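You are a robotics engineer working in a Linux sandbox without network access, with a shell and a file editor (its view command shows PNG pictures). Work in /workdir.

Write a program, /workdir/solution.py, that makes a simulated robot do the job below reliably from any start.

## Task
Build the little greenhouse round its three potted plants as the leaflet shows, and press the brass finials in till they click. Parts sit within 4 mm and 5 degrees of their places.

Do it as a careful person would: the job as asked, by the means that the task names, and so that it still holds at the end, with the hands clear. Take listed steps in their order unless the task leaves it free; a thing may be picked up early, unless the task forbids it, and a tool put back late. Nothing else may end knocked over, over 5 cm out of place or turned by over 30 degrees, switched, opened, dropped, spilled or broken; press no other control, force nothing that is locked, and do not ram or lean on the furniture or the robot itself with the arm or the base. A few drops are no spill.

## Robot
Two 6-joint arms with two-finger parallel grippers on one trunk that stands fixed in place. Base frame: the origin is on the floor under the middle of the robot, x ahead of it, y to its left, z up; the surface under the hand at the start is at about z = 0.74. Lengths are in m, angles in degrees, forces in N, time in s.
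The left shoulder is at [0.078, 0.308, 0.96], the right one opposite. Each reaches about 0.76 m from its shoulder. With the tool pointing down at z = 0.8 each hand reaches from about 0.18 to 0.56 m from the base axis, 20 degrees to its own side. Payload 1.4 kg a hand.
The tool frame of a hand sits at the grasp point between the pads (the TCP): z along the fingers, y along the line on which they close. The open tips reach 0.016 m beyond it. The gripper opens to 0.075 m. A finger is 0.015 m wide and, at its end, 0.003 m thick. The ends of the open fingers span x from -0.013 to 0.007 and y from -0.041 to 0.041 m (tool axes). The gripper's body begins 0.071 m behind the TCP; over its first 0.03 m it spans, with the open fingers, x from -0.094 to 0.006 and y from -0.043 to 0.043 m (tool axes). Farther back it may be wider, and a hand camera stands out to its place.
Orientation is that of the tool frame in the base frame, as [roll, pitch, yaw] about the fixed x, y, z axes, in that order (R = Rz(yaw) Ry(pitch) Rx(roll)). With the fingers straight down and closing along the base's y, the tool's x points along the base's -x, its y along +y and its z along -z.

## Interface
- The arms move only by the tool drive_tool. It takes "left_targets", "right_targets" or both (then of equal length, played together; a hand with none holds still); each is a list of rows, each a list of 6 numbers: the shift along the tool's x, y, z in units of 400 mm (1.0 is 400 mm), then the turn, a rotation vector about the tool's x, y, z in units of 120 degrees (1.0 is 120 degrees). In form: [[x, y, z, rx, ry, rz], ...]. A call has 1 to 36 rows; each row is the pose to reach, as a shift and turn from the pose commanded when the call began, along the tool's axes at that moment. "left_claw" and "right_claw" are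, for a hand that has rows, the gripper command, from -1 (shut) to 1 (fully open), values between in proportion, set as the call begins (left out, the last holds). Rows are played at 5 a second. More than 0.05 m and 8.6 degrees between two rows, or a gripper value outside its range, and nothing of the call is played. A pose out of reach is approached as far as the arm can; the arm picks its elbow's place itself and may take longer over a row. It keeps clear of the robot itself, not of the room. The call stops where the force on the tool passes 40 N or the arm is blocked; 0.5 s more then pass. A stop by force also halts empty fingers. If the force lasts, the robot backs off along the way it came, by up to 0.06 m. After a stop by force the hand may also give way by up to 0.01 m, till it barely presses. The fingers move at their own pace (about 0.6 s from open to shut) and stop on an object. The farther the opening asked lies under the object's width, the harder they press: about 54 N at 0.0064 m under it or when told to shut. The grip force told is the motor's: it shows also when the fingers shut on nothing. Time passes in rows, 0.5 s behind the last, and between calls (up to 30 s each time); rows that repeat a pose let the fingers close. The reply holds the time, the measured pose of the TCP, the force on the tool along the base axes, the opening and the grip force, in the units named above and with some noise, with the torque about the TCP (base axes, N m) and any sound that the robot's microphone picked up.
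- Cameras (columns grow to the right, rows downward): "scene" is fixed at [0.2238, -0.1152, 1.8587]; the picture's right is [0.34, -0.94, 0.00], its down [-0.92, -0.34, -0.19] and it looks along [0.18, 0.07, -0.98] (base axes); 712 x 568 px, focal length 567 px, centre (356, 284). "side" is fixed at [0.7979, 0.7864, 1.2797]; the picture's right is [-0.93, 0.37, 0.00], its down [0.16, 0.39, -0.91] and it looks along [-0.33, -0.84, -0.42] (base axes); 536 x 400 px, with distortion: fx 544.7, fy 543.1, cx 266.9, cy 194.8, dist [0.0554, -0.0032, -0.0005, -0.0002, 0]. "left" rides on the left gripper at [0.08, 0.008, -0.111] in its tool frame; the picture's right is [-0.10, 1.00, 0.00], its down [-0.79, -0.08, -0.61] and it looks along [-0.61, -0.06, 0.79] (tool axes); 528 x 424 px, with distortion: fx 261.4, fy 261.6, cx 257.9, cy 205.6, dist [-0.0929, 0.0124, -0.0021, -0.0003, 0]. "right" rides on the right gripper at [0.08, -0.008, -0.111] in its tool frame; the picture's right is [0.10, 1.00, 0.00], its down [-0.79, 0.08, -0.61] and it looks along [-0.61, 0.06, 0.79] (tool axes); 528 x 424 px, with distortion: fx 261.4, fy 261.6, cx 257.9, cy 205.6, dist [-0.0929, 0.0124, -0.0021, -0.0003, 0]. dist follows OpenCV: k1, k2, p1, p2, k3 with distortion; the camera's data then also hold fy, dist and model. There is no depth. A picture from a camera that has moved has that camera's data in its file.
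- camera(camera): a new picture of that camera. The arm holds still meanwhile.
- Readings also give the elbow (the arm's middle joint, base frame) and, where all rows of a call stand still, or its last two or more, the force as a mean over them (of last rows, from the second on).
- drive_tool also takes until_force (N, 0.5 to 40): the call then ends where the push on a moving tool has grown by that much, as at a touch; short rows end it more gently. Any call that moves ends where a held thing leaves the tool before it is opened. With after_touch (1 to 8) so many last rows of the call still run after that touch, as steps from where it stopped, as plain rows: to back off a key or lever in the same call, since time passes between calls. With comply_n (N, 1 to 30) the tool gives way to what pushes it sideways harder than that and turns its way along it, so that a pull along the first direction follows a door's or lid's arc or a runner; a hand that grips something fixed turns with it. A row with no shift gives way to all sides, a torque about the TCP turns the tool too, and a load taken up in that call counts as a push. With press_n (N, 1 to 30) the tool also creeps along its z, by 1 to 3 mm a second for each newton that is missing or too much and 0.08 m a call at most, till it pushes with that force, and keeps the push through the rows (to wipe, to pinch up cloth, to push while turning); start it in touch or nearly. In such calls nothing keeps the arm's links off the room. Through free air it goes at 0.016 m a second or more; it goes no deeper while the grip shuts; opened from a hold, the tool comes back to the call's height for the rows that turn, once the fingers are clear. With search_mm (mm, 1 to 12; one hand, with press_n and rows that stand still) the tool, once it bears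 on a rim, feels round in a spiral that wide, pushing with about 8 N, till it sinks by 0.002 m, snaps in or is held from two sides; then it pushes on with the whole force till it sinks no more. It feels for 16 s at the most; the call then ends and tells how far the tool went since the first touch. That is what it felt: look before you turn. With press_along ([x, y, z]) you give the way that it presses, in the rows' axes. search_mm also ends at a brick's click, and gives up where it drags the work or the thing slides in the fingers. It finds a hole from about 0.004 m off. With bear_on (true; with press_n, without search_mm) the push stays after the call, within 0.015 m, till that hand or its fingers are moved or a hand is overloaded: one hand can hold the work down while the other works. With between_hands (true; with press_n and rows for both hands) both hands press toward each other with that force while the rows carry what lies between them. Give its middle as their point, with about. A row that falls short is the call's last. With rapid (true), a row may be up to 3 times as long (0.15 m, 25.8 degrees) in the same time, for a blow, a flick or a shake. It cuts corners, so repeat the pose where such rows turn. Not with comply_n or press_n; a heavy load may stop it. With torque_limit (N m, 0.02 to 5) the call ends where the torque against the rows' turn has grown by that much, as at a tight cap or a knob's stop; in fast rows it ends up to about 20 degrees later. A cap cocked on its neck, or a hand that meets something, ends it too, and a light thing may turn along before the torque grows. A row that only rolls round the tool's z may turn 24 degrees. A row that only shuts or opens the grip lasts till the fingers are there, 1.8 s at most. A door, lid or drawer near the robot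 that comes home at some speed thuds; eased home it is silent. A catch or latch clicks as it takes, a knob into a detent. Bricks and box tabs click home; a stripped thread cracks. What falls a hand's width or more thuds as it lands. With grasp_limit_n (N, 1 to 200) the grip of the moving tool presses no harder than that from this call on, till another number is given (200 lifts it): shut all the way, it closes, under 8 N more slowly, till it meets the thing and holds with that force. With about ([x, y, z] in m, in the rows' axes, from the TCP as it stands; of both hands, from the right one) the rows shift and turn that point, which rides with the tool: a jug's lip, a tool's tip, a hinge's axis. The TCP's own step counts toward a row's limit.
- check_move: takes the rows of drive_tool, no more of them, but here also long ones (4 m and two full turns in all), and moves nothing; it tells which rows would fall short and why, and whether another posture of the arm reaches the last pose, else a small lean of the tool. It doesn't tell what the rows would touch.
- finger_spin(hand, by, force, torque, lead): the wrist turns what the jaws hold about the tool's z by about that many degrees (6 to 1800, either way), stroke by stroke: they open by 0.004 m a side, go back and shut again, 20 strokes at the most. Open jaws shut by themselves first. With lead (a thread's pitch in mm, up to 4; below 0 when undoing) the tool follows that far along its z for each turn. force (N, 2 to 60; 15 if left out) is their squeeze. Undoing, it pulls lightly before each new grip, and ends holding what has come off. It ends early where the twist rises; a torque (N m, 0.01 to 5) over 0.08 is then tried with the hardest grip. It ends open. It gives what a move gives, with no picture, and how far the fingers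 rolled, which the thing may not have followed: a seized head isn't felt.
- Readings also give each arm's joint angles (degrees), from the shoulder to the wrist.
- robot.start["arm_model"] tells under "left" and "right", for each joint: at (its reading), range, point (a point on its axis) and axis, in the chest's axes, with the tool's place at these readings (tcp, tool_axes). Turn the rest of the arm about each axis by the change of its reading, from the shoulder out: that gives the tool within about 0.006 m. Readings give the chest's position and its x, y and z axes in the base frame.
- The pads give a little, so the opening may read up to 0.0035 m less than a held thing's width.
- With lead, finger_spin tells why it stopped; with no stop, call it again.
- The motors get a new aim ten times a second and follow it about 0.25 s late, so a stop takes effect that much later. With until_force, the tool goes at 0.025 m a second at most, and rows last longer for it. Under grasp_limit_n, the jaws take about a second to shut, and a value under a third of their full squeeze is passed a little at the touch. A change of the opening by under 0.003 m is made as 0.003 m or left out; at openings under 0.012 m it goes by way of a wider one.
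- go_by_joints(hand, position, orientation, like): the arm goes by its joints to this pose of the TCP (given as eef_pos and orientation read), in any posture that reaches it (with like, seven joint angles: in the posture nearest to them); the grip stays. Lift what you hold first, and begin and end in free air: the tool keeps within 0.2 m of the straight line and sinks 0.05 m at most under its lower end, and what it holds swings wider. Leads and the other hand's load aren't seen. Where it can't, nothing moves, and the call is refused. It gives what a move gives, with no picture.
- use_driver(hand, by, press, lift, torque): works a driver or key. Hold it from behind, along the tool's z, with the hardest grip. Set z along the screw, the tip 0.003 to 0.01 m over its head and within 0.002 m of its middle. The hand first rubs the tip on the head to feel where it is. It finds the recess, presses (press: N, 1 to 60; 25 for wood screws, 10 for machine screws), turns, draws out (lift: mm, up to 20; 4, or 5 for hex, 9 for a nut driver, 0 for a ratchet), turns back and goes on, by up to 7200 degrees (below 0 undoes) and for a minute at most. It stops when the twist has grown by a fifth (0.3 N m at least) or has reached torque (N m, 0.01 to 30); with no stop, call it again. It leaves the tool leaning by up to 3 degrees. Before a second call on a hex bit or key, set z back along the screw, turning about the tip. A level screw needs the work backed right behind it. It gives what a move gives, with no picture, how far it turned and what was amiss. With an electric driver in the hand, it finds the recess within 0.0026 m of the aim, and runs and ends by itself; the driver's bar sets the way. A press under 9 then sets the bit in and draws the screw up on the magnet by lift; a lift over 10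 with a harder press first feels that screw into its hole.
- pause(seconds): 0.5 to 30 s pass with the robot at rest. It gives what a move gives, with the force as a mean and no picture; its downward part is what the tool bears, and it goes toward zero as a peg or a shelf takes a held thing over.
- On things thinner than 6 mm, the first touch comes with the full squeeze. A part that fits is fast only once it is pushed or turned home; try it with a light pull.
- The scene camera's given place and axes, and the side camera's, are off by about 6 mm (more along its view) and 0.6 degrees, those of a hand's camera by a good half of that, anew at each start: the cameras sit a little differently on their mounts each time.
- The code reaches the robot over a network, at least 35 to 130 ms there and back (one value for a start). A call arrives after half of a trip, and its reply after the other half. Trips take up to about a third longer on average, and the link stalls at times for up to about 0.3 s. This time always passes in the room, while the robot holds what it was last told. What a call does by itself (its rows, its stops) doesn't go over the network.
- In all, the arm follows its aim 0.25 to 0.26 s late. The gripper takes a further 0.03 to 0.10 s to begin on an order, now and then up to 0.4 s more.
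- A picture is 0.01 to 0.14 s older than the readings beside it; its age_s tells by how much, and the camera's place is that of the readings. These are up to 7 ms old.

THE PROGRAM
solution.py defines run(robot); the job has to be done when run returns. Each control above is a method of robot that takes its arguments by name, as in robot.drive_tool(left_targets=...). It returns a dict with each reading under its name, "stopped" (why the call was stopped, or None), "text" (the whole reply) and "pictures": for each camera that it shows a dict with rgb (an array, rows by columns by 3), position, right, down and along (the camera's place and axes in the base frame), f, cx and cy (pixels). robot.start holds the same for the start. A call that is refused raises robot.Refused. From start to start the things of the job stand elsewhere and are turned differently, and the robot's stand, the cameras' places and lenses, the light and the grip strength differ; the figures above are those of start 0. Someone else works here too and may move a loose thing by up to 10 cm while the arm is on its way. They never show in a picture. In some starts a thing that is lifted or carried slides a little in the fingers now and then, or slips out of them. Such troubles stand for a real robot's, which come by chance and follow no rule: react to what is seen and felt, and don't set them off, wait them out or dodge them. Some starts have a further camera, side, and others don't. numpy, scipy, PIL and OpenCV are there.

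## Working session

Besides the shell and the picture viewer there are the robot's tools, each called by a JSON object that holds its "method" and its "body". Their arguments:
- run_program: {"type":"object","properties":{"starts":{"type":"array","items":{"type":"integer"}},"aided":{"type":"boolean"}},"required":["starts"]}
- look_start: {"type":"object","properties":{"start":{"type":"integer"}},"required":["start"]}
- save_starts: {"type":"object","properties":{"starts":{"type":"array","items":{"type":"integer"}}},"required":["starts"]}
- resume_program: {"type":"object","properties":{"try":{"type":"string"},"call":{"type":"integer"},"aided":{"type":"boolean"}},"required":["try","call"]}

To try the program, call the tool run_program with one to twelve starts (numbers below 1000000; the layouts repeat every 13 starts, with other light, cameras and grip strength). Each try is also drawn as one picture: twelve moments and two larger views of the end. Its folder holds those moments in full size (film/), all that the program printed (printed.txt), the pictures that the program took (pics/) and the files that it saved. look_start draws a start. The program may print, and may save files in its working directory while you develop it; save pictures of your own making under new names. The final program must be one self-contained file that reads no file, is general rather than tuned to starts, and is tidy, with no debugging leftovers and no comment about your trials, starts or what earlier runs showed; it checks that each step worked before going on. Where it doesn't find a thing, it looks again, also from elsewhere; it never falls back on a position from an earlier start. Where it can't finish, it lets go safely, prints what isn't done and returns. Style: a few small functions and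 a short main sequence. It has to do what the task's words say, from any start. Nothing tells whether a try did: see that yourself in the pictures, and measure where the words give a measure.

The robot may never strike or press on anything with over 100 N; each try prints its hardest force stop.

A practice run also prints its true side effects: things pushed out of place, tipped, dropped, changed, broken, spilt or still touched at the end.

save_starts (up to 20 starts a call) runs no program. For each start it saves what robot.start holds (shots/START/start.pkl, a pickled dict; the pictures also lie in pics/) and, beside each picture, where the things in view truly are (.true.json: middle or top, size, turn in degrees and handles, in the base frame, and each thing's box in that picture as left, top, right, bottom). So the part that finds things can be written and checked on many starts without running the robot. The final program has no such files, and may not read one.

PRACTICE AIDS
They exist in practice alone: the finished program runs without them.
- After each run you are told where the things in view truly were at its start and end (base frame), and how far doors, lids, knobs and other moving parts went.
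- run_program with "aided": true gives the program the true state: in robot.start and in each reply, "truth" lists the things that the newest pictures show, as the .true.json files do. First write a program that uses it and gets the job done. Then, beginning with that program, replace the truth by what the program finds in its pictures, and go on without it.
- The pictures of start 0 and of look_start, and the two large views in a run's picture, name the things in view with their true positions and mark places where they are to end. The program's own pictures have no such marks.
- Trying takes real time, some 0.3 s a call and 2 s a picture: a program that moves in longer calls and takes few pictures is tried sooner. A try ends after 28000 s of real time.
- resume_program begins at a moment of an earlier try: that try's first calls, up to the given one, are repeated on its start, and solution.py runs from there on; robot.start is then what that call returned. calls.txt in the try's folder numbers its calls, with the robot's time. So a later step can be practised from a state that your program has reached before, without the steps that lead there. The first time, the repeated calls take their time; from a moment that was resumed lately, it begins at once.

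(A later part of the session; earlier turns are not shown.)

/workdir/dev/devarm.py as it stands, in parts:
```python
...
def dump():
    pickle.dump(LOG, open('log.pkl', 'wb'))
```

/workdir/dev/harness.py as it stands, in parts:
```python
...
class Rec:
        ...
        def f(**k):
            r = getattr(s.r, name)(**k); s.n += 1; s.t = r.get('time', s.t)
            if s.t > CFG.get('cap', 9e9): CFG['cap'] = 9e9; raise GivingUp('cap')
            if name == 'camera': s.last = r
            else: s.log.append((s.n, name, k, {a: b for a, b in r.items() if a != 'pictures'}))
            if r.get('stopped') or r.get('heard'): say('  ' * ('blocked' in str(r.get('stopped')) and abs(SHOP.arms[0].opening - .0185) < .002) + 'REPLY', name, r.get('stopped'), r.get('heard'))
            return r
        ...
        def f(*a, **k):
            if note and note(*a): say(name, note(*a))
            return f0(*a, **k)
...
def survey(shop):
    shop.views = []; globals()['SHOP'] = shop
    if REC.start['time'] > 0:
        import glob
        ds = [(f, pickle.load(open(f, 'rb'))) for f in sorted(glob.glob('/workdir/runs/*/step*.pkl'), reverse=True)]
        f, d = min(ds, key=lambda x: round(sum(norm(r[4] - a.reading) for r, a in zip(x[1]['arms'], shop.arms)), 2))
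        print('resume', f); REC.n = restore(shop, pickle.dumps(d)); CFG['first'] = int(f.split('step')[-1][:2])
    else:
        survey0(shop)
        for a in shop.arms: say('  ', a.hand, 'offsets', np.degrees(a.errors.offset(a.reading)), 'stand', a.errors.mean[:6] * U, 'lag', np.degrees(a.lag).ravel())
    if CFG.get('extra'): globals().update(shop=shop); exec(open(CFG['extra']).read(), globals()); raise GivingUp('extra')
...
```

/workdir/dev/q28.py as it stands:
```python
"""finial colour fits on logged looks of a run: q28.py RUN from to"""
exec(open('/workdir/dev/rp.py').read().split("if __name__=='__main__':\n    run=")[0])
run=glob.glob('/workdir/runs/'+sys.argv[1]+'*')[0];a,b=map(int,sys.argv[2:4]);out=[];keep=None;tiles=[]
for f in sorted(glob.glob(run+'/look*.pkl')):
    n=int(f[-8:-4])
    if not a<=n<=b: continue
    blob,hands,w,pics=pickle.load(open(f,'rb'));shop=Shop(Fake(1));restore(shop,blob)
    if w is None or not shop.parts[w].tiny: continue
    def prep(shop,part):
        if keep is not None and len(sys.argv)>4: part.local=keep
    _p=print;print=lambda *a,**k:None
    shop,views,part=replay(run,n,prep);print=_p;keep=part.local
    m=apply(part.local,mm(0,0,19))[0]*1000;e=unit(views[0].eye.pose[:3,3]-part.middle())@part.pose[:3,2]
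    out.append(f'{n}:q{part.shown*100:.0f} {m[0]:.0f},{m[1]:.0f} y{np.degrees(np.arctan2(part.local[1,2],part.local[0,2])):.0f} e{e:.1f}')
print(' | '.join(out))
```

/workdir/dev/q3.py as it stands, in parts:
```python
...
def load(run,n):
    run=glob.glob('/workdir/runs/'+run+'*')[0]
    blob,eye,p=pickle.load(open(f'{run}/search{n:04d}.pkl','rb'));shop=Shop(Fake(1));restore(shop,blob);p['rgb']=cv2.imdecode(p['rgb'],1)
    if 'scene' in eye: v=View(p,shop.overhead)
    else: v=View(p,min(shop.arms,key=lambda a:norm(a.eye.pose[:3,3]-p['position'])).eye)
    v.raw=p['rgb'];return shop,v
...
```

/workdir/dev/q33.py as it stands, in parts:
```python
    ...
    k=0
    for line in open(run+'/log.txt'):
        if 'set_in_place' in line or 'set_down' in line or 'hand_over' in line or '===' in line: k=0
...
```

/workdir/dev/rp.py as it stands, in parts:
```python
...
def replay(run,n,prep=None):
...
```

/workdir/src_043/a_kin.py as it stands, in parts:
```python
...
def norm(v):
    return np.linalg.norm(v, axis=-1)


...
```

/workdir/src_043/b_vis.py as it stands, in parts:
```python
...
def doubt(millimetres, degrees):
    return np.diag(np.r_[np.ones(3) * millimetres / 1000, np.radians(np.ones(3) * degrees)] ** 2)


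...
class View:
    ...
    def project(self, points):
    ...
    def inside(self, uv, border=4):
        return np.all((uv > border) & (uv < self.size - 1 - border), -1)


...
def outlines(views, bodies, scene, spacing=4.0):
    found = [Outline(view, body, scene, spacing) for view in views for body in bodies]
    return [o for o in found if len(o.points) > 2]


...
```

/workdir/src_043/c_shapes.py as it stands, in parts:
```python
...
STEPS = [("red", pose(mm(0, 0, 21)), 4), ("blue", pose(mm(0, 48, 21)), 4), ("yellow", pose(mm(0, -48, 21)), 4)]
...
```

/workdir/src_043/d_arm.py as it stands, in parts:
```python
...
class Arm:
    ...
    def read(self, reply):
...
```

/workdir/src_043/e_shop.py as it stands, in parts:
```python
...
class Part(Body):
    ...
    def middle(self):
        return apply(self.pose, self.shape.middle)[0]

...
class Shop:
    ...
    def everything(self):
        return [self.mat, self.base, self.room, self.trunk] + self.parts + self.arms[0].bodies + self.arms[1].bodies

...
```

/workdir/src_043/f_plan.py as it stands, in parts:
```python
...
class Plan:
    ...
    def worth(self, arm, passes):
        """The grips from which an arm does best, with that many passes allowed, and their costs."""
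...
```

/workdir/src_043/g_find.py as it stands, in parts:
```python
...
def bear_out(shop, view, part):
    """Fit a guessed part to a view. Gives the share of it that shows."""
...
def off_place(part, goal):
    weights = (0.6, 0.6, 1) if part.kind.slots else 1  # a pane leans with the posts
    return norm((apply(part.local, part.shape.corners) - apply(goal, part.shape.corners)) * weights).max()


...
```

```bash
cd /workdir; cat dev/rp.py; cat dev/build.py; cat dev/q38.py | head -30; grep -n "def travel" -A32 src/d_arm.py; grep -n "def follow" -A40 src/d_arm.py
```

```text
"""replay looks: rp.py RUNDIR N..."""
exec(open('/workdir/dev/off.py').read()); exec(open('/workdir/dev/harness.py').read())
def replay(run,n,prep=None):
    blob,hands,w,pics=pickle.load(open(f'{run}/look{n:04d}.pkl','rb'))
    shop=Shop(Fake(1));restore(shop,blob);views=[]
    def view(arm):
        p=dict(pics[hands.index(arm.hand)]);p['rgb']=cv2.imdecode(p['rgb'],1);v=View(p,arm.eye);v.raw=p['rgb'];views.append(v);return v
    shop.view=view;part=shop.parts[w] if w is not None else None
    if prep: prep(shop,part)
    P=part.local if part else None;t=time.time()
    shop.look([shop.arms[HANDS.index(h)] for h in hands],part);t=time.time()-t
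    if part: print(n,part.name,f'{part.shown:.2f}',[(round(support(L),2),int(sum(o.worth.sum() for o in L))) for L in [outlines([v],[part],shop.everything(),2.4) for v in views]],twist_of(inv(P)@part.local)*U,f'{t:.1f}s')
    return shop,views,part
if __name__=='__main__':
    run=glob.glob('/workdir/runs/'+sys.argv[1]+'*')[0];ims=[]
    for n in map(int,sys.argv[2:]):
        shop,views,part=replay(run,n)
        ims.append(np.hstack([overlay(v,[shop.mat,shop.base]+shop.parts,shop.everything())[:600] for v in views]))
    w=max(i.shape[1] for i in ims);cv2.imwrite('/tmp/a.jpg',np.vstack([np.pad(i,((0,0),(0,w-i.shape[1]),(0,0))) for i in ims[:2]]))
"""build solution.py: python dev/build.py [extra files appended]"""
import glob,sys
s=''.join(open(f).read() for f in sorted(glob.glob('/workdir/src/[a-z]_*.py')))
for f in sys.argv[1:]: s+='\n\n'+open(f).read()
open('/workdir/solution.py','w').write(s)
"""replay of fit_mount"""
exec(open('/workdir/dev/rp.py').read().split("if __name__=='__main__':\n    run=")[0])
print=_print
shop=Shop(Fake(1))
def shots_of(run,hand):
    log=pickle.load(open(run+'/log.pkl','rb'))
    fs=[f for f in sorted(glob.glob(f'{run}/pics/0[0-4]?_{hand}.png')) if '/000_' not in f][:2];out=[]
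    ops=[l[3][hand+'_opening'] for l in log if hand+'_claw' in l[2] and 'grasp_limit_n' in l[2]]
    for f,op in zip(fs,ops):
        j=json.load(open(f[:-3]+'json'))
        out.append((dict(j,rgb=cv2.imread(f)[...,::-1]),op))
    return out
def old(arm,shots):
    arm.eye.put(arm.body, MOUNTS[arm.hand], doubt(2.5, 0.25))
    for reaches in ((7.0, 4.0), (3.0, 2.0)):
        fine_fit([arm.eye], L(shots), reaches)
def new(arm,shots):
    arm.eye.put(arm.body, MOUNTS[arm.hand], doubt((3,3,4), 0.25))
    for reaches in ((4.0, 3.0), (3.0, 2.0)):
        rough_fit(arm.eye,L(shots),doubt((4,4,5),0.1))
        fine_fit([arm.eye], L(shots), reaches)
    fine_fit([arm.eye], L(shots), (2.0,1.5))
L=lambda shots:[o for view, hand in shots for o in outlines([view], hand[1:], hand)]
ims=[]
for pre in sys.argv[1:]:
  for run in sorted(glob.glob('/workdir/runs/'+pre+'*')):
    out=[]
    for arm in shop.arms:
        shots=[]
        for p,op in shots_of(run,arm.hand):
31:    def travel(self, change):
32-        """The nearby remainder fades as the joints move on."""
33-        keep = np.exp(-norm(change) / np.radians(40)) * 0.99
34-        nearby = np.arange(6 + self.NEARBY, len(self.mean), len(self.SPREAD))
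35-        self.mean[nearby] *= keep
36-        self.cov[nearby] *= keep
37-        self.cov[:, nearby] *= keep
38-        self.cov[nearby, nearby] += (1 - keep ** 2) * self.SPREAD[self.NEARBY] ** 2
39-
40-    def slopes(self, q, strain):
41-        """The tool's shift and turn, in its own axes, for each unknown."""
42-        T = fk(self.hand, q)
43-        stand = np.block([[np.eye(3), np.cross(np.eye(3), T[:3, 3]).T], [np.zeros((3, 3)), np.eye(3)]])
44-        joints = (jacobian(self.hand, q)[..., None] * self.terms(q, strain)).reshape(6, -1)
45-        return np.kron(np.eye(2), T[:3, :3].T) @ np.c_[stand, joints]
46-
47-    def learn(self, slopes, before, after, twist):
48-        """Take in what a look has shown. After a surprise some doubt stays, so that the next look can undo it."""
49-        gain = self.cov @ slopes.T @ np.linalg.inv(before)
50-        change, surprise = gain @ twist, twist @ np.linalg.solve(before, twist)
51-        self.mean += change
52-        self.cov += (1 - 12 / max(surprise, 12)) * np.outer(change, change) - gain @ (before - after) @ gain.T
53-
54-
55-def worst(miss):
56-    """The largest of the misses sideways, in height and in turn."""
57-    return max(norm(miss[:-1, :2].ravel()), norm(miss[:-1, 2]), norm(miss[-1]))
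58-
59-
60-class Arm:
61-    """Joint angles here are those of the links, as well as they are known; aims are what the motors are told."""
62-
63-    STIFFNESS = np.array([80, 80, 80, 10, 10, 10.0])
--
195:    def travel(self, corners, opening=None):
196-        """Make a long move. The robot may fall a little short of its rows on the way, so the aim is made known anew."""
197-        path = self.paced(corners)
198-        for some in np.array_split(path, (len(path) + 31) // 32):
199-            done = self.follow(some, opening) and np.abs(self.q - some[-1]).max() < np.radians(12)
200-            self.sync()
201-            if not done:
202-                break
203-        return done
204-
205-    def paced(self, corners, pace=0.04):
206-        """Rows along straight joint moves through the corners, slower at each of them."""
207-        rows = []
208-        for start, end in zip(corners, corners[1:]):
209-            T = fk(self.hand, np.linspace(start, end, 12))
210-            steps = twist_of(inv(T[:-1]) @ T[1:])
211-            way = max(norm(steps[:, :3]).sum(), 0.32 * norm(steps[:, 3:]).sum(), 0.25 * np.abs(end - start).max(), 1e-6)
212-            done = 0.0
213-            while done < way:
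214-                done += min(pace, 0.012 + 0.8 * done, 0.008 + 0.5 * (way - done))
215-                rows.append(start + min(done / way, 1) * (end - start))
216-        return np.array(rows)
217-
218-    def straight(self, T, pace):
219-        """Joint angles along a straight move of the tool."""
220-        start = self.body.pose
221-        twist = twist_of(inv(start) @ T)
222-        count = int(max(norm(twist[:3]), 0.3 * norm(twist[3:])) / pace) + 1
223-        return self.ik(start @ nudge(np.linspace(0, 1, count + 1)[1:, None] * twist))
224-
225-    def line(self, T, pace=0.01, free=True, torques=0.0):
226-        path = self.straight(T, pace)
227-        if np.abs(np.diff(np.vstack([self.q, path]), axis=0)).max() > np.radians(30):
185:    def follow(self, path, opening=None, free=True, torques=0.0):
186-        """Go along joint angles. In free air, learn from the end of the move how far each joint lags."""
187-        aims, lean = self.aims_for(np.vstack([path, path[-1]]))
188-        done = self.play(aims + torques / self.STIFFNESS, opening)
189-        if done and free:
190-            for lag, s in zip(self.lag, (1, -1)):
191-                lag += 0.6 * (lean == s) * np.clip(s * self.slack() - lag, -0.01, 0.01)
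192-            self.lag = np.clip(self.lag, np.radians(0.1), np.radians(3.5))
193-        return done
194-
195-    def travel(self, corners, opening=None):
196-        """Make a long move. The robot may fall a little short of its rows on the way, so the aim is made known anew."""
197-        path = self.paced(corners)
198-        for some in np.array_split(path, (len(path) + 31) // 32):
199-            done = self.follow(some, opening) and np.abs(self.q - some[-1]).max() < np.radians(12)
200-            self.sync()
201-            if not done:
202-                break
203-        return done
204-
205-    def paced(self, corners, pace=0.04):
206-        """Rows along straight joint moves through the corners, slower at each of them."""
207-        rows = []
208-        for start, end in zip(corners, corners[1:]):
209-            T = fk(self.hand, np.linspace(start, end, 12))
210-            steps = twist_of(inv(T[:-1]) @ T[1:])
211-            way = max(norm(steps[:, :3]).sum(), 0.32 * norm(steps[:, 3:]).sum(), 0.25 * np.abs(end - start).max(), 1e-6)
212-            done = 0.0
213-            while done < way:
214-                done += min(pace, 0.012 + 0.8 * done, 0.008 + 0.5 * (way - done))
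215-                rows.append(start + min(done / way, 1) * (end - start))
216-        return np.array(rows)
217-
218-    def straight(self, T, pace):
219-        """Joint angles along a straight move of the tool."""
220-        start = self.body.pose
221-        twist = twist_of(inv(start) @ T)
222-        count = int(max(norm(twist[:3]), 0.3 * norm(twist[3:])) / pace) + 1
223-        return self.ik(start @ nudge(np.linspace(0, 1, count + 1)[1:, None] * twist))
224-
225-    def line(self, T, pace=0.01, free=True, torques=0.0):
```

```bash
cd /workdir; cat dev/off.py | head -20; cat > dev/q46.py <<'E'
"""support of a guessed part at a step's place, when it is absent and when it is there"""
exec(open('/workdir/dev/rp.py').read().split("if __name__=='__main__':\n    run=")[0])
print=lambda *a,**k:None
rows=[]
for run in sorted(glob.glob('/workdir/runs/043_*'))[int(sys.argv[1])::2][:3]:
    starts={int(f.split('step')[-1][:2]):int(f.split('_')[-1][:-4]) for f in glob.glob(run+'/step*.pkl')}; starts[19]=99999
    looks=sorted(int(f[-8:-4]) for f in glob.glob(run+'/look*.pkl'))
    for i in range(3,19):
        L=[n for n in looks if starts[i]<n<=starts[i+1]]
        if not L: continue
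        n=L[-1]
        shop,views,part=replay(run,n)
        name,place,_=STEPS[i]
        for v in views:
            if part is not None and part.parent is shop.base and name!='finial':
                shop.parts.remove(part)
                g=Part(name,shop.base,place,doubt(1.5,1.5)); b=bear_out(shop,v,g)
                due=sum(o.worth.sum() for o in outlines([v],[g],shop.everything()+[g],2))
                rows.append(('there',name,b,due,off_place(g,place),run[-2:],n)); shop.parts.append(part)
            for j in range(i+1,min(i+4,19)):
                nm,pl,_=STEPS[j]
                if nm=='finial' or (j>=11 and nm!=name and j>i+1): continue
                g=Part(nm,shop.base,pl,doubt(1.5,1.5))
                if not v.inside(v.project(g.middle()),-60): continue
                b=bear_out(shop,v,g); due=sum(o.worth.sum() for o in outlines([v],[g],shop.everything()+[g],2))
                rows.append(('absent',nm,b,due,off_place(g,pl),run[-2:],n))
pickle.dump(rows,open(f'/tmp/q46_{sys.argv[1]}.pkl','wb'))
E
(OMP_NUM_THREADS=1 timeout 400 python dev/q46.py 0 & OMP_NUM_THREADS=1 timeout 400 python dev/q46.py 1; wait) 2>&1 | tail; python - <<'E'
import pickle,numpy as np
R=pickle.load(open('/tmp/q46_0.pkl','rb'))+pickle.load(open('/tmp/q46_1.pkl','rb'))
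for nm in ('post','wide','narrow','eaves','gable','ridge','roof'):
    for k in ('absent','there'):
        r=sorted([(round(float(x[2]),2),int(x[3])) for x in R if x[0]==k and x[1]==nm],reverse=k=='absent')
        print(nm,k,len(r),r[:10], 'median',r[len(r)//2] if r else '')
E
```

```text
"""offline shop from saved starts"""
import time,sys,pickle,json,glob
for f in sorted(glob.glob('/workdir/src/[a-i]_*.py')): exec(compile(open(f).read(),f,'exec'))
np.set_printoptions(precision=2,suppress=True,linewidth=200)
NAMES={'corner post':'post','wide pane':'wide','narrow pane':'narrow','gable':'gable','eaves frame':'eaves','ridge bar':'ridge','roof pane':'roof','small aloe pot':'blue','small moss pot':'red','small houseleek pot':'yellow'}
def truth(start):
    T={}
    for f in glob.glob(f'/workdir/shots/{start%13}/pics/*.true.json'):
        for t in json.load(open(f))['things']: T[(t['name'],tuple(t['centre']))]=t
    w=max(t['centre'] for t in T.values() if t['name']=='wide pane')
    K=pose((w[0]-.11,w[1]-.225,.749))
    return K,[(NAMES[t['name']],inv(K)@pose((*t['centre'][:2],t['foot_top_z'][0]),turn(Z,t['yaw']+90.))) for t in T.values()]
class Fake:
    def __init__(s,start): s.start=pickle.load(open(f'/workdir/shots/{start%13}/start.pkl','rb'))
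def offline(start):
    shop=Shop(Fake(start));K,L=truth(start);shop.mat.put(None,K);shop.room.put(None,K)
    shop.parts=[Part(n,shop.mat,pose(p),doubt(.5,.5)) for n,p in RACKED]+[Part(n,shop.mat,T,doubt(1,1)) for n,T in L if n in LOOSE]
    rng=np.random.default_rng(start)
    for n in ('roof','roof','finial','finial')[sum(p.name=='roof' for p in shop.parts):]:
        while 1:
post absent 47 [(0.69, 22), (0.42, 71), (0.26, 126), (0.18, 141), (0.17, 95), (0.16, 141), (0.15, 93), (0.15, 38), (0.14, 174), (0.13, 55)] median (0.05, 167)
post there 48 [(0.59, 115), (0.6, 238), (0.63, 325), (0.68, 270), (0.69, 207), (0.75, 146), (0.75, 225), (0.76, 141), (0.77, 132), (0.77, 232)] median (0.86, 197)
wide absent 70 [(0.6, 53), (0.56, 21), (0.39, 70), (0.38, 61), (0.36, 64), (0.35, 137), (0.35, 93), (0.31, 322), (0.31, 165), (0.3, 258)] median (0.14, 507)
wide there 24 [(0.21, 29), (0.22, 98), (0.23, 82), (0.29, 39), (0.3, 97), (0.32, 99), (0.33, 88), (0.36, 224), (0.36, 267), (0.49, 120)] median (0.71, 166)
narrow absent 64 [(0.59, 67), (0.44, 58), (0.44, 26), (0.43, 20), (0.39, 137), (0.38, 170), (0.36, 16), (0.33, 150), (0.32, 163), (0.32, 161)] median (0.19, 177)
narrow there 24 [(0.19, 54), (0.2, 75), (0.28, 35), (0.33, 79), (0.34, 68), (0.4, 49), (0.43, 79), (0.56, 65), (0.63, 140), (0.69, 78)] median (0.75, 151)
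eaves absent 12 [(0.25, 734), (0.25, 574), (0.19, 485), (0.17, 576), (0.16, 170), (0.15, 387), (0.14, 491), (0.13, 523), (0.1, 448), (0.09, 247)] median (0.14, 491)
eaves there 12 [(0.77, 293), (0.89, 673), (0.92, 377), (0.92, 468), (0.93, 330), (0.95, 470), (0.96, 763), (0.97, 436), (0.98, 687), (0.98, 710)] median (0.96, 763)
gable absent 24 [(0.25, 57), (0.22, 63), (0.17, 135), (0.17, 57), (0.16, 239), (0.16, 68), (0.15, 158), (0.14, 125), (0.14, 52), (0.14, 48)] median (0.12, 77)
gable there 24 [(0.08, 19), (0.3, 54), (0.32, 53), (0.42, 31), (0.42, 45), (0.48, 53), (0.49, 36), (0.54, 35), (0.54, 58), (0.55, 144)] median (0.7, 116)
ridge absent 12 [(0.36, 200), (0.35, 145), (0.3, 63), (0.18, 93), (0.16, 23), (0.14, 88), (0.11, 153), (0.11, 121), (0.11, 113), (0.11, 69)] median (0.11, 153)
ridge there 12 [(0.53, 66), (0.55, 74), (0.69, 61), (0.74, 71), (0.78, 73), (0.79, 77), (0.81, 86), (0.92, 133), (0.93, 131), (0.94, 136)] median (0.81, 86)
roof absent 18 [(0.31, 318), (0.27, 383), (0.23, 289), (0.21, 499), (0.21, 423), (0.2, 289), (0.2, 267), (0.19, 503), (0.19, 461), (0.19, 294)] median (0.19, 294)
roof there 14 [(0.68, 161), (0.71, 397), (0.74, 352), (0.82, 423), (0.83, 224), (0.83, 416), (0.84, 651), (0.85, 403), (0.85, 531), (0.87, 407)] median (0.85, 403)
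```

```bash
cd /workdir; python dev/q28.py 043_start82 833 852 2>&1 | tail -24 | cut -c1-220; python - <<'E'
import cv2,numpy as np
a=[cv2.imread(f'/workdir/runs/043_start82/look{n:04d}.jpg') for n in (833,946,960,937)]
cv2.imwrite('/tmp/a.jpg',cv2.resize(np.vstack([np.hstack(a[:2]),np.hstack(a[2:])]),None,fx=.75,fy=.75))
E
grep -n "def grip" -A16 src/d_arm.py; grep -n "def settle" -A36 src/d_arm.py; grep -n "def relax" -A14 src/d_arm.py; grep -n "def play" -A26 src/d_arm.py
```

```text
833:q73 -168,110 y-109 e0.9
231:    def grip(self, opening, force=200):
232-        return self.play([self.aim] * (2 if force > 60 else 6), opening, grasp_limit_n=force)
233-
234-    def relax(self):
235-        """Ease the joints till their friction alone holds them, so that nothing springs when the fingers let go."""
236-        eased = self.motors(self.q) + np.clip(self.slack(), 0.7 * self.lead(-1), 0.7 * self.lead(1))
237-        if np.abs(eased - self.aim).max() > np.radians(0.2) and not self.hop(eased):
238-            self.play([eased])
239-
240-    def ghost(self, T):
241-        """Bodies that stand for the arm with its tool at another pose."""
242-        self.show(self.ik(T))
243-        bodies = [Body(b.name, b.shape, None, b.pose) for b in self.bodies]
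244-        self.show(self.q)
245-        return bodies
246-
247-    def misses(self, T, points):
271:    def settle(self, T, points, within, tries=14):
272-        """Bring the tool to a pose. Every joint that is moved sticks and slips a little, so each try moves only those
273-        that are needed. If the tool is held up, that is not put down to the joints."""
274-        lag = self.lag.copy()
275-        for _ in range(tries):
276-            miss, A = self.amiss(T, points, within)
277-            if worst(miss) < 1:
278-                return True
279-            scatter = np.radians([0.06, 0.15, 0.1, 0.12, 0.16, 0.22] + np.array([0, 0.12, 0.3, 0.12, 0, 0]) / np.cos(min(self.q[2] - 0.24, 0)))
280-            options = []
281-            for used in itertools.product((0, 1), repeat=6):
282-                B = (A * used).reshape(-1, 6)
283-                step = np.linalg.solve(B.T @ B + 100 * np.eye(6), B.T @ miss.ravel())
284-                left = miss - A @ step
285-                options.append((np.sum(left ** 2) + np.sum((B * scatter) ** 2) + 1e3 * max(worst(left) - 0.8, 0), list(step)))
286-            if not self.follow(self.q + np.array(min(options)[1])[None]):
287-                break
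288-        self.lag = lag
289-        return False
290-
291-    def torques(self, forces, points):
292-        """What the joints bear when points of the tool frame exert these forces."""
293-        lever = apply(self.body.pose, points).mean(0) - self.body.pose[:3, 3]
294-        return np.concatenate([forces, np.cross(lever, forces)], -1) @ jacobian(self.hand, self.q)
295-
296-    def push(self, force, points, sway=0.0):
297-        """Bear down on points of the tool frame by the give of the joints, swaying once round by a share of the force."""
298-        ring = turn(Z, np.arange(0, 450, 45)) @ X * sway * force
299-        torques = self.torques(np.vstack([np.outer([0.3, 0.6, 1], -force * Z), ring[:len(ring) * bool(sway)] - force * Z, -force * Z]), points)
300-        return self.play(self.motors(self.q) + torques / self.STIFFNESS + self.lead(np.clip(torques / 0.15, -1, 1)))
234:    def relax(self):
235-        """Ease the joints till their friction alone holds them, so that nothing springs when the fingers let go."""
236-        eased = self.motors(self.q) + np.clip(self.slack(), 0.7 * self.lead(-1), 0.7 * self.lead(1))
237-        if np.abs(eased - self.aim).max() > np.radians(0.2) and not self.hop(eased):
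238-            self.play([eased])
239-
240-    def ghost(self, T):
241-        """Bodies that stand for the arm with its tool at another pose."""
242-        self.show(self.ik(T))
243-        bodies = [Body(b.name, b.shape, None, b.pose) for b in self.bodies]
244-        self.show(self.q)
245-        return bodies
246-
247-    def misses(self, T, points):
248-        """How far points of the tool frame have to go yet for the tool to be at a pose."""
145:    def play(self, aims, opening=None, **options):
146-        """Send the motors through these aims, a row each. False if the robot stopped on the way."""
147-        rows, last = [], self.aim
148-        for aim in np.clip(aims, LOW, HIGH):
149-            T = fk(self.hand, np.linspace(last, aim, 5))
150-            steps = 4 * twist_of(inv(T[:-1]) @ T[1:])
151-            count = int(max(norm(steps[:, :3]).max() / 0.046, norm(steps[:, 3:]).max() / np.radians(7.9))) + 1
152-            rows += list(np.linspace(last, aim, count + 1)[1:])
153-            last = aim
154-        if opening is not None:
155-            options[self.hand + "_claw"] = float(np.clip(2 * opening / OPEN - 1, -1, 1))
156-        for some in np.array_split(np.array(rows), (len(rows) + 35) // 36):
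157-            twists = twist_of(inv(fk(self.hand, self.aim)) @ fk(self.hand, some)) / np.repeat([0.4, np.radians(120)], 3)
158-            stopped = self.shop.call("drive_tool", **{self.hand + "_targets": twists.tolist()}, **options)["stopped"]
159-            self.aim = self.reading if stopped else some[-1]
160-            if stopped:
161-                self.sync()
162-            self.shop.check_holds()
163-            if stopped:
164-                return False
165-        return True
166-
167-    def motors(self, q):
168-        return q - self.errors.offset(q - self.errors.joints[:, 0])
169-
170-    def slack(self):
171-        return self.aim - self.motors(self.q)
```

View /tmp/a.jpg

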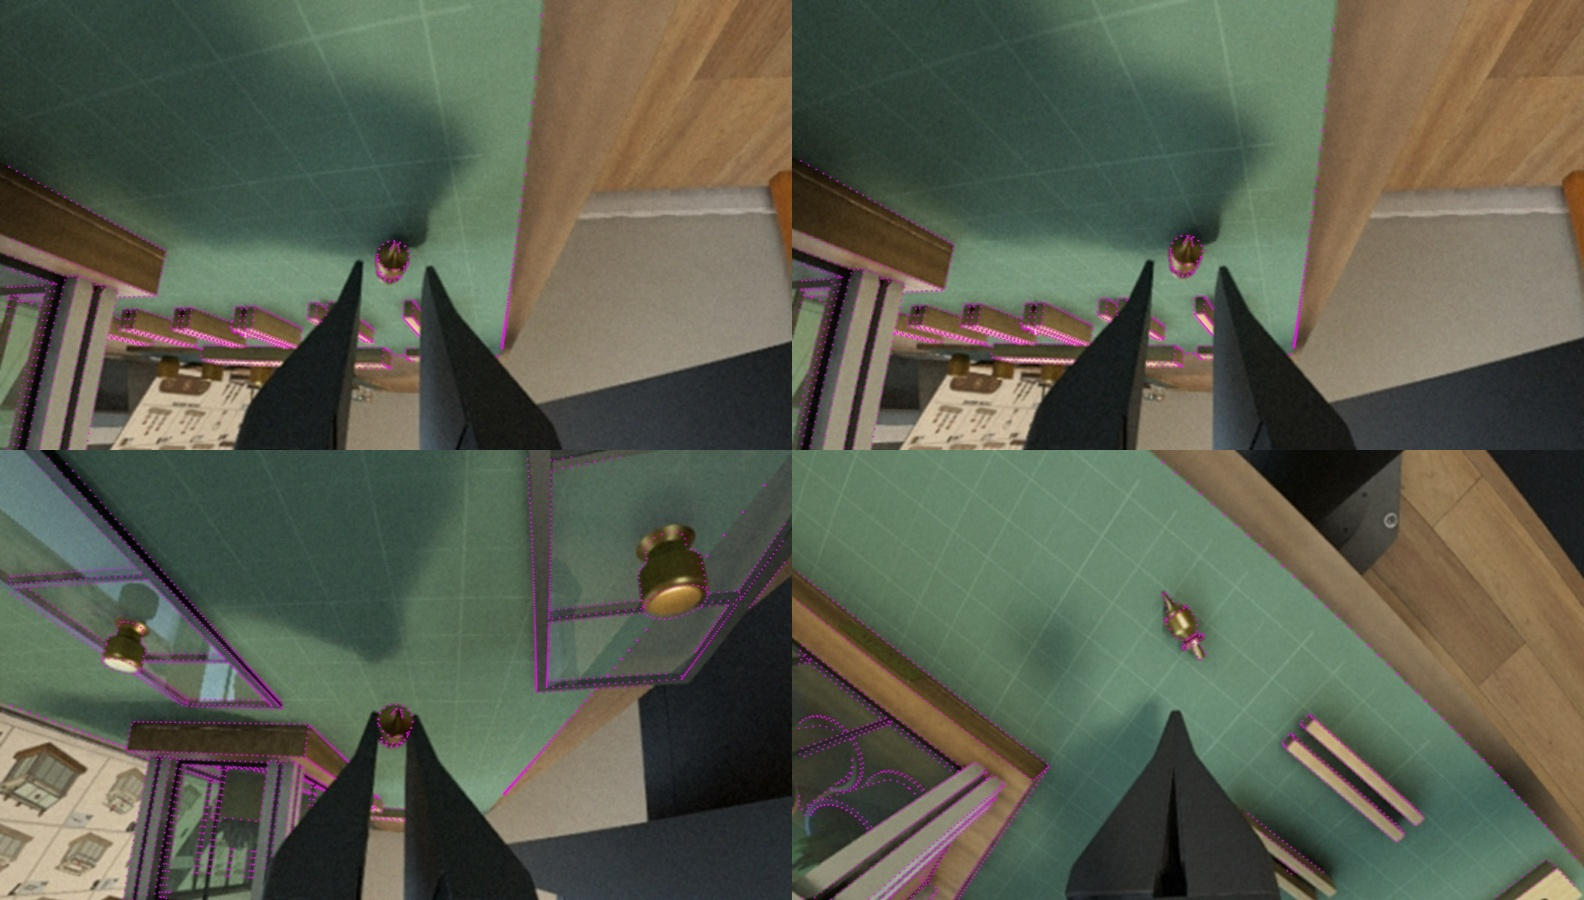

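```bash
cd /workdir; python - <<'E'
import pickle,numpy as np
np.set_printoptions(precision=1,suppress=True,linewidth=200)
L=pickle.load(open('runs/043_start82/log.pkl','rb'))
for n,name,k,r in L:
    if 834<=n<=852 or 946<n<=965: print(n,name[:5],np.array(r['right_eef_pos'])*1000,'F',np.array(r['right_force']),'op',round(r['right_opening']*1000,1),k.get('right_claw',''),str(r['stopped'])[:20])
E
grep -h "force on the tool" runs/04[0-3]*/log.txt | wc -l; for d in runs/04[1-3]*; do grep -H -B3 -A2 "force on the tool" $d/log.txt | cut -c1-150 | sed 's|runs/||; s|/log.txt||'; done | head -70
```

```text
834 drive [258.5  52.5 792.7] F [ 0.6  1.4 -0.3] op 22.9  None
835 drive [257.9  54.4 781.9] F [-2.5 -5.2  4.8] op 22.9  None
836 drive [257.1  54.8 781.9] F [-1.7 -5.1  7.7] op 22.9  None
837 drive [258.   54.  781.2] F [-3.3 -7.2  9.9] op 22.9  None
838 drive [258.2  54.  781.1] F [-4.3 -6.2 11.7] op 22.9  None
839 drive [258.2  54.  780.9] F [-4.5 -7.1 14.1] op 22.9  None
840 drive [258.1  54.1 780.8] F [-6.2 -8.  15. ] op 22.9  None
841 drive [258.4  53.9 780.8] F [-5.4 -9.3 14.8] op 22.9  None
842 drive [258.2  54.2 780.6] F [-4.4 -8.4 16.1] op 22.9  None
843 drive [258.5  54.  780.5] F [ -6.6 -10.4  19.8] op 22.9  None
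844 drive [258.   54.3 780.5] F [ -5.8 -10.1  19.4] op 22.9  None
845 drive [258.3  54.3 780.5] F [-4.4 -9.4 18.7] op 23.2  None
846 drive [260.   53.4 780.6] F [-5.7 -9.6 18.6] op 22.9  None
847 drive [257.8  55.1 780.8] F [-4.3 -9.7 18.3] op 22.9  None
848 drive [258.6  55.4 782.1] F [-2.2 -7.4 12.1] op 22.9  None
849 drive [257.7  55.4 780.8] F [ -4.  -10.7  17.6] op 22.9  None
850 drive [258.7  56.6 782.6] F [-0.1 -0.2  0. ] op 16.4 -1.0 stopped in row 1 (ri
851 go_by [259.1  56.3 782.7] F [ 0.4 -0.8 -0.7] op 16.4  None
852 drive [259.   56.4 782.7] F [ 0.6  0.2 -0.4] op 26.4 -0.29599999999999993 None
947 drive [257.   57.5 782.2] F [-1.6 -4.7  5.2] op 23.9  None
948 drive [258.6  55.8 781.7] F [-2.8 -3.   5.9] op 23.9  None
949 drive [258.6  55.8 781.6] F [-3.5 -5.   7.8] op 23.9  None
950 drive [258.8  55.6 781.4] F [-3.2 -5.   9.1] op 23.9  None
951 drive [258.2  56.3 781.4] F [-4.5 -5.2 11. ] op 23.9  None
952 drive [257.6  56.6 781.2] F [-3.9 -6.1 12.2] op 23.9  None
953 drive [257.6  56.5 781.1] F [-4.1 -6.5 13.9] op 23.9  None
954 drive [257.4  56.7 781. ] F [-4.9 -7.5 14.3] op 23.9  None
955 drive [257.9  57.3 782.1] F [-2.6 -7.6 11.5] op 23.9  None
956 drive [262.7  65.1 788.1] F [-0.3 -0.1  1.1] op 11.5 -1.0 None
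957 drive [259.8  55.9 832.9] F [-0.4 -0.4 -1.8] op 11.5  None
958 drive [ 313.6 -264.1  789.4] F [0.3 0.2 1.9] op 11.5  None
959 go_by [ 313.6 -263.7  789.7] F [0.5 1.7 0.4] op 11.5  None
961 drive [ 306.9 -264.1  766.8] F [-0.9 -0.7  7.5] op 11.5  None
962 drive [ 307.3 -263.1  765.7] F [-2.7 -4.3 16. ] op 11.5  None
963 go_by [ 307.5 -262.8  766.2] F [-2.9 -2.3 11.9] op 11.5  None
964 drive [ 306.6 -263.3  766.8] F [-2.  -1.5  4.9] op 23.2 -0.3866666666666666 stopped in row 1 (ri
965 go_by [ 306.6 -263.4  767.1] F [-1.2  0.2  3.6] op 23.2  None
5
042_start55-[1780]   look l [ 1.7 -0.5  2.4 -0.2 -0.6  0.1] gable 0.85 [ 0.2  0.1 -0.2  0.4  3.3 -0.1] sd [0.5 1.  1.  0.7 0.5 0.3]
042_start55-[1782]   look l [-1.   1.1 -0.6  0.1  0.2  0.1] gable 0.82 [-0.6 -4.   0.1  0.2  2.4  0. ] sd [0.6 1.  1.2 1.2 0.7 0.4]
042_start55-[1788]   settle False 6 [  4.6  -0.1 -13.8] [-1.2 -3.9  0.3] n 3.6 bend 120
042_start55:[1792] REPLY drive_tool stopped in row 2 (left hand): the force on the tool passed its limit at 41 N (the readings are from a
042_start55-[1793]   settle False 4 [  4.6  -0.7 -29.5] [ 0.2 -2.6 -1.3] n 22.4 bend 121
042_start55-[1793] A setback: the fingers do not get round the gable.
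--
042_start55-[1948]   look l [-0.8 -1.8  0.1 -0.2  0.1  0.1] finial 0.53 [0.  0.5 0.1 0.  0.  0. ] sd [0.5 3.  3.  7.6 1.  1. ]
042_start55-[1950]   look l [-0.7 -0.7 -0.4 -0.1  0.2  0. ] finial 0.58 [ 0. -0.  0.  0.  0.  0.] sd [0.5 3.  3.  7.6 1.  1. ]
042_start55-[1951]   settle True 1 [-0.1  0.   0.8] [-0.4  0.   0.2] n 0.7 bend 134
042_start55:[1956] REPLY drive_tool stopped in row 2 (left hand): the force on the tool passed its limit at 42 N (the readings are from a
042_start55-[1957]   settle False 5 [ -1.5  -1.  -16.8] [ 0.3 -0.5 -0.6] n 10.5 bend 133
042_start55-[1957] A setback: the fingers do not get round the finial.
042_start75-[187]   look l [ 1.  -0.1  1.1  0.1 -0.2  0. ] finial 0.63 [ 0.   0.1 -1.7  0.   0.   0. ] sd [0.5 3.  3.  7.6 1.  1. ]
042_start75-[189]   look l [ 0.9 -0.3 -0.1 -0.1  0.  -0. ] finial 0.48 [-0.  -0.5 -6.7  0.   0.   0. ] sd [0.5 3.  3.  7.6 1.  1. ]
042_start75-[191]   look l [-0.7  0.1 -0.3 -0.1  0.1  0.1] finial 0.40 [  9.  -33.2 340.2   0.    0.    0. ] sd [0.7 3.  3.  7.6 1.4 1.4]
042_start75:[192] REPLY drive_tool stopped in row 7 (left hand): the force on the tool passed its limit at 50 N (the readings are from af
042_start75-[193]   settle False 2 [140.5  60.4 -28.8] [-1.4  8.   2.1] n 135.0 bend 94
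042_start75-[193] A setback: the finial is out of reach.
043_start82-[833]   look r [ 0.5 -0.3 -0.1 -0.  -0.  -0.1] finial 0.73 [ 0. -0.  0.  0.  0.  0.] sd [0.5 3.  3.  7.6 1.  1. ]
043_start82-[834]   settle True 1 [-0.3  0.1 -0.3] [-0.3  0.1  0.1] n 0.3 bend 121
043_start82-[849]   settle False 14 [ 0.3  1.2 -0.8] [-0.   0.2  0.3] n 1.4 bend 121
043_start82:[850] REPLY drive_tool stopped in row 1 (right hand): the force on the tool passed its limit at 40 N (the readings are from a
043_start82-[851]   grip 200 op 16.4 [-0.2  1.5  0.9  0.4 -0.1  0.3] q [ 58.  26.  45. -18.   9. -11.]
043_start82-[853] A setback: the fingers have missed the finial.
--
043_start82-[957] set_down ('right', ([ 309.5, -246. ,  754.9]))
043_start82-[960]   look r [ 1.3 -0.5  0.3 -0.  -0.2 -0. ] finial 0.91 [-6.2  0.3 -2.9 -0.3  1.   0. ] sd [1.  0.6 2.2 1.4 2.5 1.7]
043_start82-[962]   sink True 1 [[-0.1, -1.1, -0.7]] F [-2.7 -4.3 16. ]
043_start82:[964] REPLY drive_tool stopped in row 1 (right hand): the force on the tool passed its limit at 40 N (the readings are from a
043_start82-[969]   stock ro 0.98 ro 0.83 fi 0.33 fi 0.41
043_start82-[969]   pick cost 3.4
```

```bash
cd /workdir; python - <<'E'
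import pickle,numpy as np,glob,re
np.set_printoptions(precision=1,suppress=True,linewidth=200)
from collections import defaultdict
R=defaultdict(list)
for d in sorted(glob.glob('runs/04[1-3]_*')):
    try: L={n:(name,k,r) for n,name,k,r in pickle.load(open(d+'/log.pkl','rb'))}
    except Exception: continue
    cur=None;last=None
    for l in open(d+'/log.txt'):
        m=re.match(r"\[(\d+)\] take \('(\w+)', '(\w+)'",l)
        if m: cur=m.group(2,3)
        m=re.match(r"\[(\d+)\]\s+settle (\w+) (\d+)",l)
        if m: last=(int(m[1]),m[2],int(m[3]))
        m=re.match(r"\[(\d+)\]\s+grip 200 op ([\d.]+) \[(.*?)\]",l)
        if m and cur:
            j=np.array(m[3].split(),float)[:3]; F=L[last[0]][2][cur[1]+'_force'] if last[0] in L else [0,0,0]
            R[cur[0]].append((round(F[2],1),last[2],round(float(np.linalg.norm(j)),1),float(m[2]),d[5:])); cur=None
for k,v in R.items():
    v.sort(reverse=True); print(k,len(v),'median Fz',v[len(v)//2][0]); print('   ',[x[:4] for x in v[:14 if k=='finial' else 5]])
E
sed -n 60,144p src/d_arm.py; sed -n 172,184p src/d_arm.py
```

```text
red 24 median Fz 1.0
    [(2.5, 0, 0.5, 40.5), (2.4, 0, 2.4, 40.1), (2.3, 0, 0.3, 40.6), (2.3, 0, 0.1, 40.6), (1.9, 0, 0.6, 40.3)]
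blue 17 median Fz 1.0
    [(2.2, 0, 0.5, 40.3), (2.1, 0, 1.3, 40.3), (1.8, 1, 0.5, 40.7), (1.6, 0, 0.4, 40.3), (1.4, 0, 0.6, 40.6)]
yellow 16 median Fz 0.9
    [(2.1, 0, 0.6, 40.3), (2.1, 0, 0.5, 40.6), (2.1, 0, 0.1, 40.5), (1.7, 0, 0.2, 40.3), (1.6, 0, 0.2, 40.3)]
finial 59 median Fz 2.8
    [(25.4, 14, 3.5, 11.6), (17.6, 14, 1.8, 16.4), (15.3, 14, 1.0, 11.5), (14.6, 14, 5.3, 11.5), (13.6, 14, 5.0, 11.5), (11.5, 8, 10.4, 11.5), (10.2, 14, 0.1, 11.5), (9.2, 14, 4.2, 11.3), (9.2, 0, 0.2, 11.5), (8.0, 14, 7.8, 11.2), (7.7, 12, 5.0, 11.2), (7.0, 14, 2.7, 11.2), (6.6, 12, 7.2, 11.3), (6.3, 14, 2.2, 11.5)]
post 64 median Fz 0.8
    [(2.7, 0, 2.2, 17.0), (2.4, 0, 0.4, 17.2), (2.4, 0, 0.2, 17.2), (2.2, 0, 0.1, 17.3), (2.1, 0, 1.3, 17.1)]
wide 33 median Fz 0.8
    [(2.8, 0, 1.0, 2.2), (2.7, 0, 0.4, 2.2), (2.1, 0, 1.2, 2.2), (2.1, 0, 0.3, 2.2), (2.0, 0, 0.9, 2.2)]
narrow 32 median Fz 0.5
    [(2.3, 0, 1.1, 2.0), (2.1, 0, 0.2, 2.0), (2.0, 0, 1.5, 1.9), (2.0, 0, 0.2, 2.0), (1.9, 1, 0.2, 1.9)]
eaves 16 median Fz 0.9
    [(2.7, 2, 0.4, 23.5), (2.3, 0, 0.5, 23.2), (2.1, 0, 0.5, 23.4), (1.9, 0, 1.0, 23.2), (1.8, 0, 0.5, 23.1)]
gable 32 median Fz 0.8
    [(2.2, 0, 0.3, 5.5), (2.1, 0, 0.5, 5.4), (2.1, 0, 0.4, 5.2), (2.0, 0, 6.1, 5.3), (1.9, 0, 1.5, 5.3)]
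ridge 24 median Fz 0.8
    [(3.1, 0, 1.7, 11.1), (2.9, 0, 0.1, 11.2), (2.0, 0, 1.2, 17.0), (1.8, 0, 2.2, 11.2), (1.8, 0, 0.7, 11.2)]
roof 30 median Fz 1.1
    [(2.5, 0, 0.4, 11.2), (2.3, 2, 0.2, 11.2), (2.3, 0, 0.2, 11.2), (2.2, 0, 0.8, 11.1), (2.2, 0, 0.2, 11.2)]
class Arm:
    """Joint angles here are those of the links, as well as they are known; aims are what the motors are told."""

    STIFFNESS = np.array([80, 80, 80, 10, 10, 10.0])

    def __init__(self, shop, hand):
        self.shop, self.hand, self.errors = shop, hand, Errors(hand)
        self.body, *self.fingers = hand_bodies()
        self.links = {k: Body("link", shape) for k, shape in LINKS.items()}
        self.bodies = [self.body] + self.fingers + list(self.links.values())
        self.eye = Body("eye", None, self.body, MOUNTS[hand])
        self.lag = np.radians([[0.5, 1.4, 1.1, 1.0, 0.75, 0.7]] * 2)
        self.strain = np.zeros(6)
        self.held = self.reading = self.aim = None
        self.shunned = []

    def read(self, reply):
        q = np.radians(np.delete(reply[self.hand + "_joint angles"], 2) - JOINT_ZERO) * JOINT_SIGNS[self.hand]
        J = jacobian(self.hand, q)[:3]
        q = q + J.T @ np.linalg.solve(J @ J.T + 0.012 * np.eye(3), reply[self.hand + "_eef_pos"] - fk(self.hand, q)[:3, 3])
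        if self.reading is None:
            self.reading = self.aim = q
        self.errors.travel(q - self.reading)
        self.strain = np.clip(self.strain + (q - self.reading) / np.radians(0.13), -1, 1)
        self.reading, self.opening = q, reply[self.hand + "_opening"]
        self.force = np.array(reply[self.hand + "_force"])
        self.update()

    def update(self):
        self.q = self.reading + self.errors.offset(self.reading, self.strain)
        self.show(self.q)

    def show(self, q):
        """Put the arm's bodies at these joint angles."""
        frames = self.frames(q)
        self.body.put(None, frames[-1])
        for k, link in self.links.items():
            link.put(None, frames[k])
        for s, finger in zip(BOTH, self.fingers):
            finger.put(self.body, pose(s * self.opening / 2 * Y))

    def frames(self, q):
        stand = self.errors.stand
        return [stand @ T for T in chain(self.hand, q)]

    def ik(self, T):
        return ik(self.hand, inv(self.errors.stand) @ T)

    def room(self, q):
        return np.minimum(room(q - self.errors.joints[:, 0]), np.degrees(q[..., 2] - LOW[2]) + 2)

    def balls(self, q, opening):
        """Balls that fill the hand and the links, and how far the hand keeps from its own arm and from where the robot
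        would stop it for the sake of its trunk."""
        frames = self.frames(q)
        hand = hand_balls(frames[-1], opening)
        links = np.concatenate([carried(frames[k], balls) for k, balls in LINK_BALLS.items()], -2)
        own = (norm(links[..., :3] - hand[..., -1:, :3]) - links[..., 3] - hand[..., -1:, 3]).min(-1)
        close = frames[-1][..., 0, 3] < 0.38
        if close.any():
            as_read = hand_balls(fk(self.hand, self.motors(q[close])), np.broadcast_to(opening, close.shape)[close])
            own[close] = np.minimum(own[close], clearance(as_read, [self.shop.trunk], 0.05) - 0.014)
        return np.concatenate([hand, links[..., 1:, :]], -2), own

    def qualms(self, T):
        """A cost for tool poses near those at which something has gone wrong."""
        return sum(1.5 * np.exp(-(norm(T[:, :3, 3] - bad[:3, 3]) / 0.06) ** 2 - norm(rotvec(inv(bad) @ T) / 0.5) ** 2) for bad in self.shunned)

    def hop(self, aim):
        """Give the motors an aim close by. Going by joints stirs the other joints less than a row does. False if refused."""
        T = fk(self.hand, aim)
        angles = Rotation.from_matrix(T[:3, :3]).as_euler("xyz", degrees=True)
        like = np.insert(np.degrees(aim) * JOINT_SIGNS[self.hand] + JOINT_ZERO, 2, 0)
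        try:
            self.shop.call("go_by_joints", hand=self.hand, position=T[:3, 3].tolist(), orientation=angles.tolist(), like=like.tolist())
        except Trouble:
            return False
        self.aim = aim
        self.shop.check_holds()
        return True

    def sync(self):
        """Make the aim known by sending the arm to where it is."""
        self.hop(self.reading)


    def lead(self, lean):
        """How far the aims must be ahead for the joints to move up (lean 1), move down (-1), or rest with the least strain (0)."""
        return (self.lag[0] * (lean + 1) + self.lag[1] * (lean - 1)) / 2

    def aims_for(self, path):
        """Aims that lead each joint by its lag in the way it is going."""
        lean, leans = np.zeros(6), []
        for step in np.diff(np.vstack([self.q, path]), axis=0):
            lean = np.clip(lean + step / np.radians(0.03), -1, 1)
            leans.append(lean)
        return self.motors(path) + self.lead(np.array(leans)), lean
```

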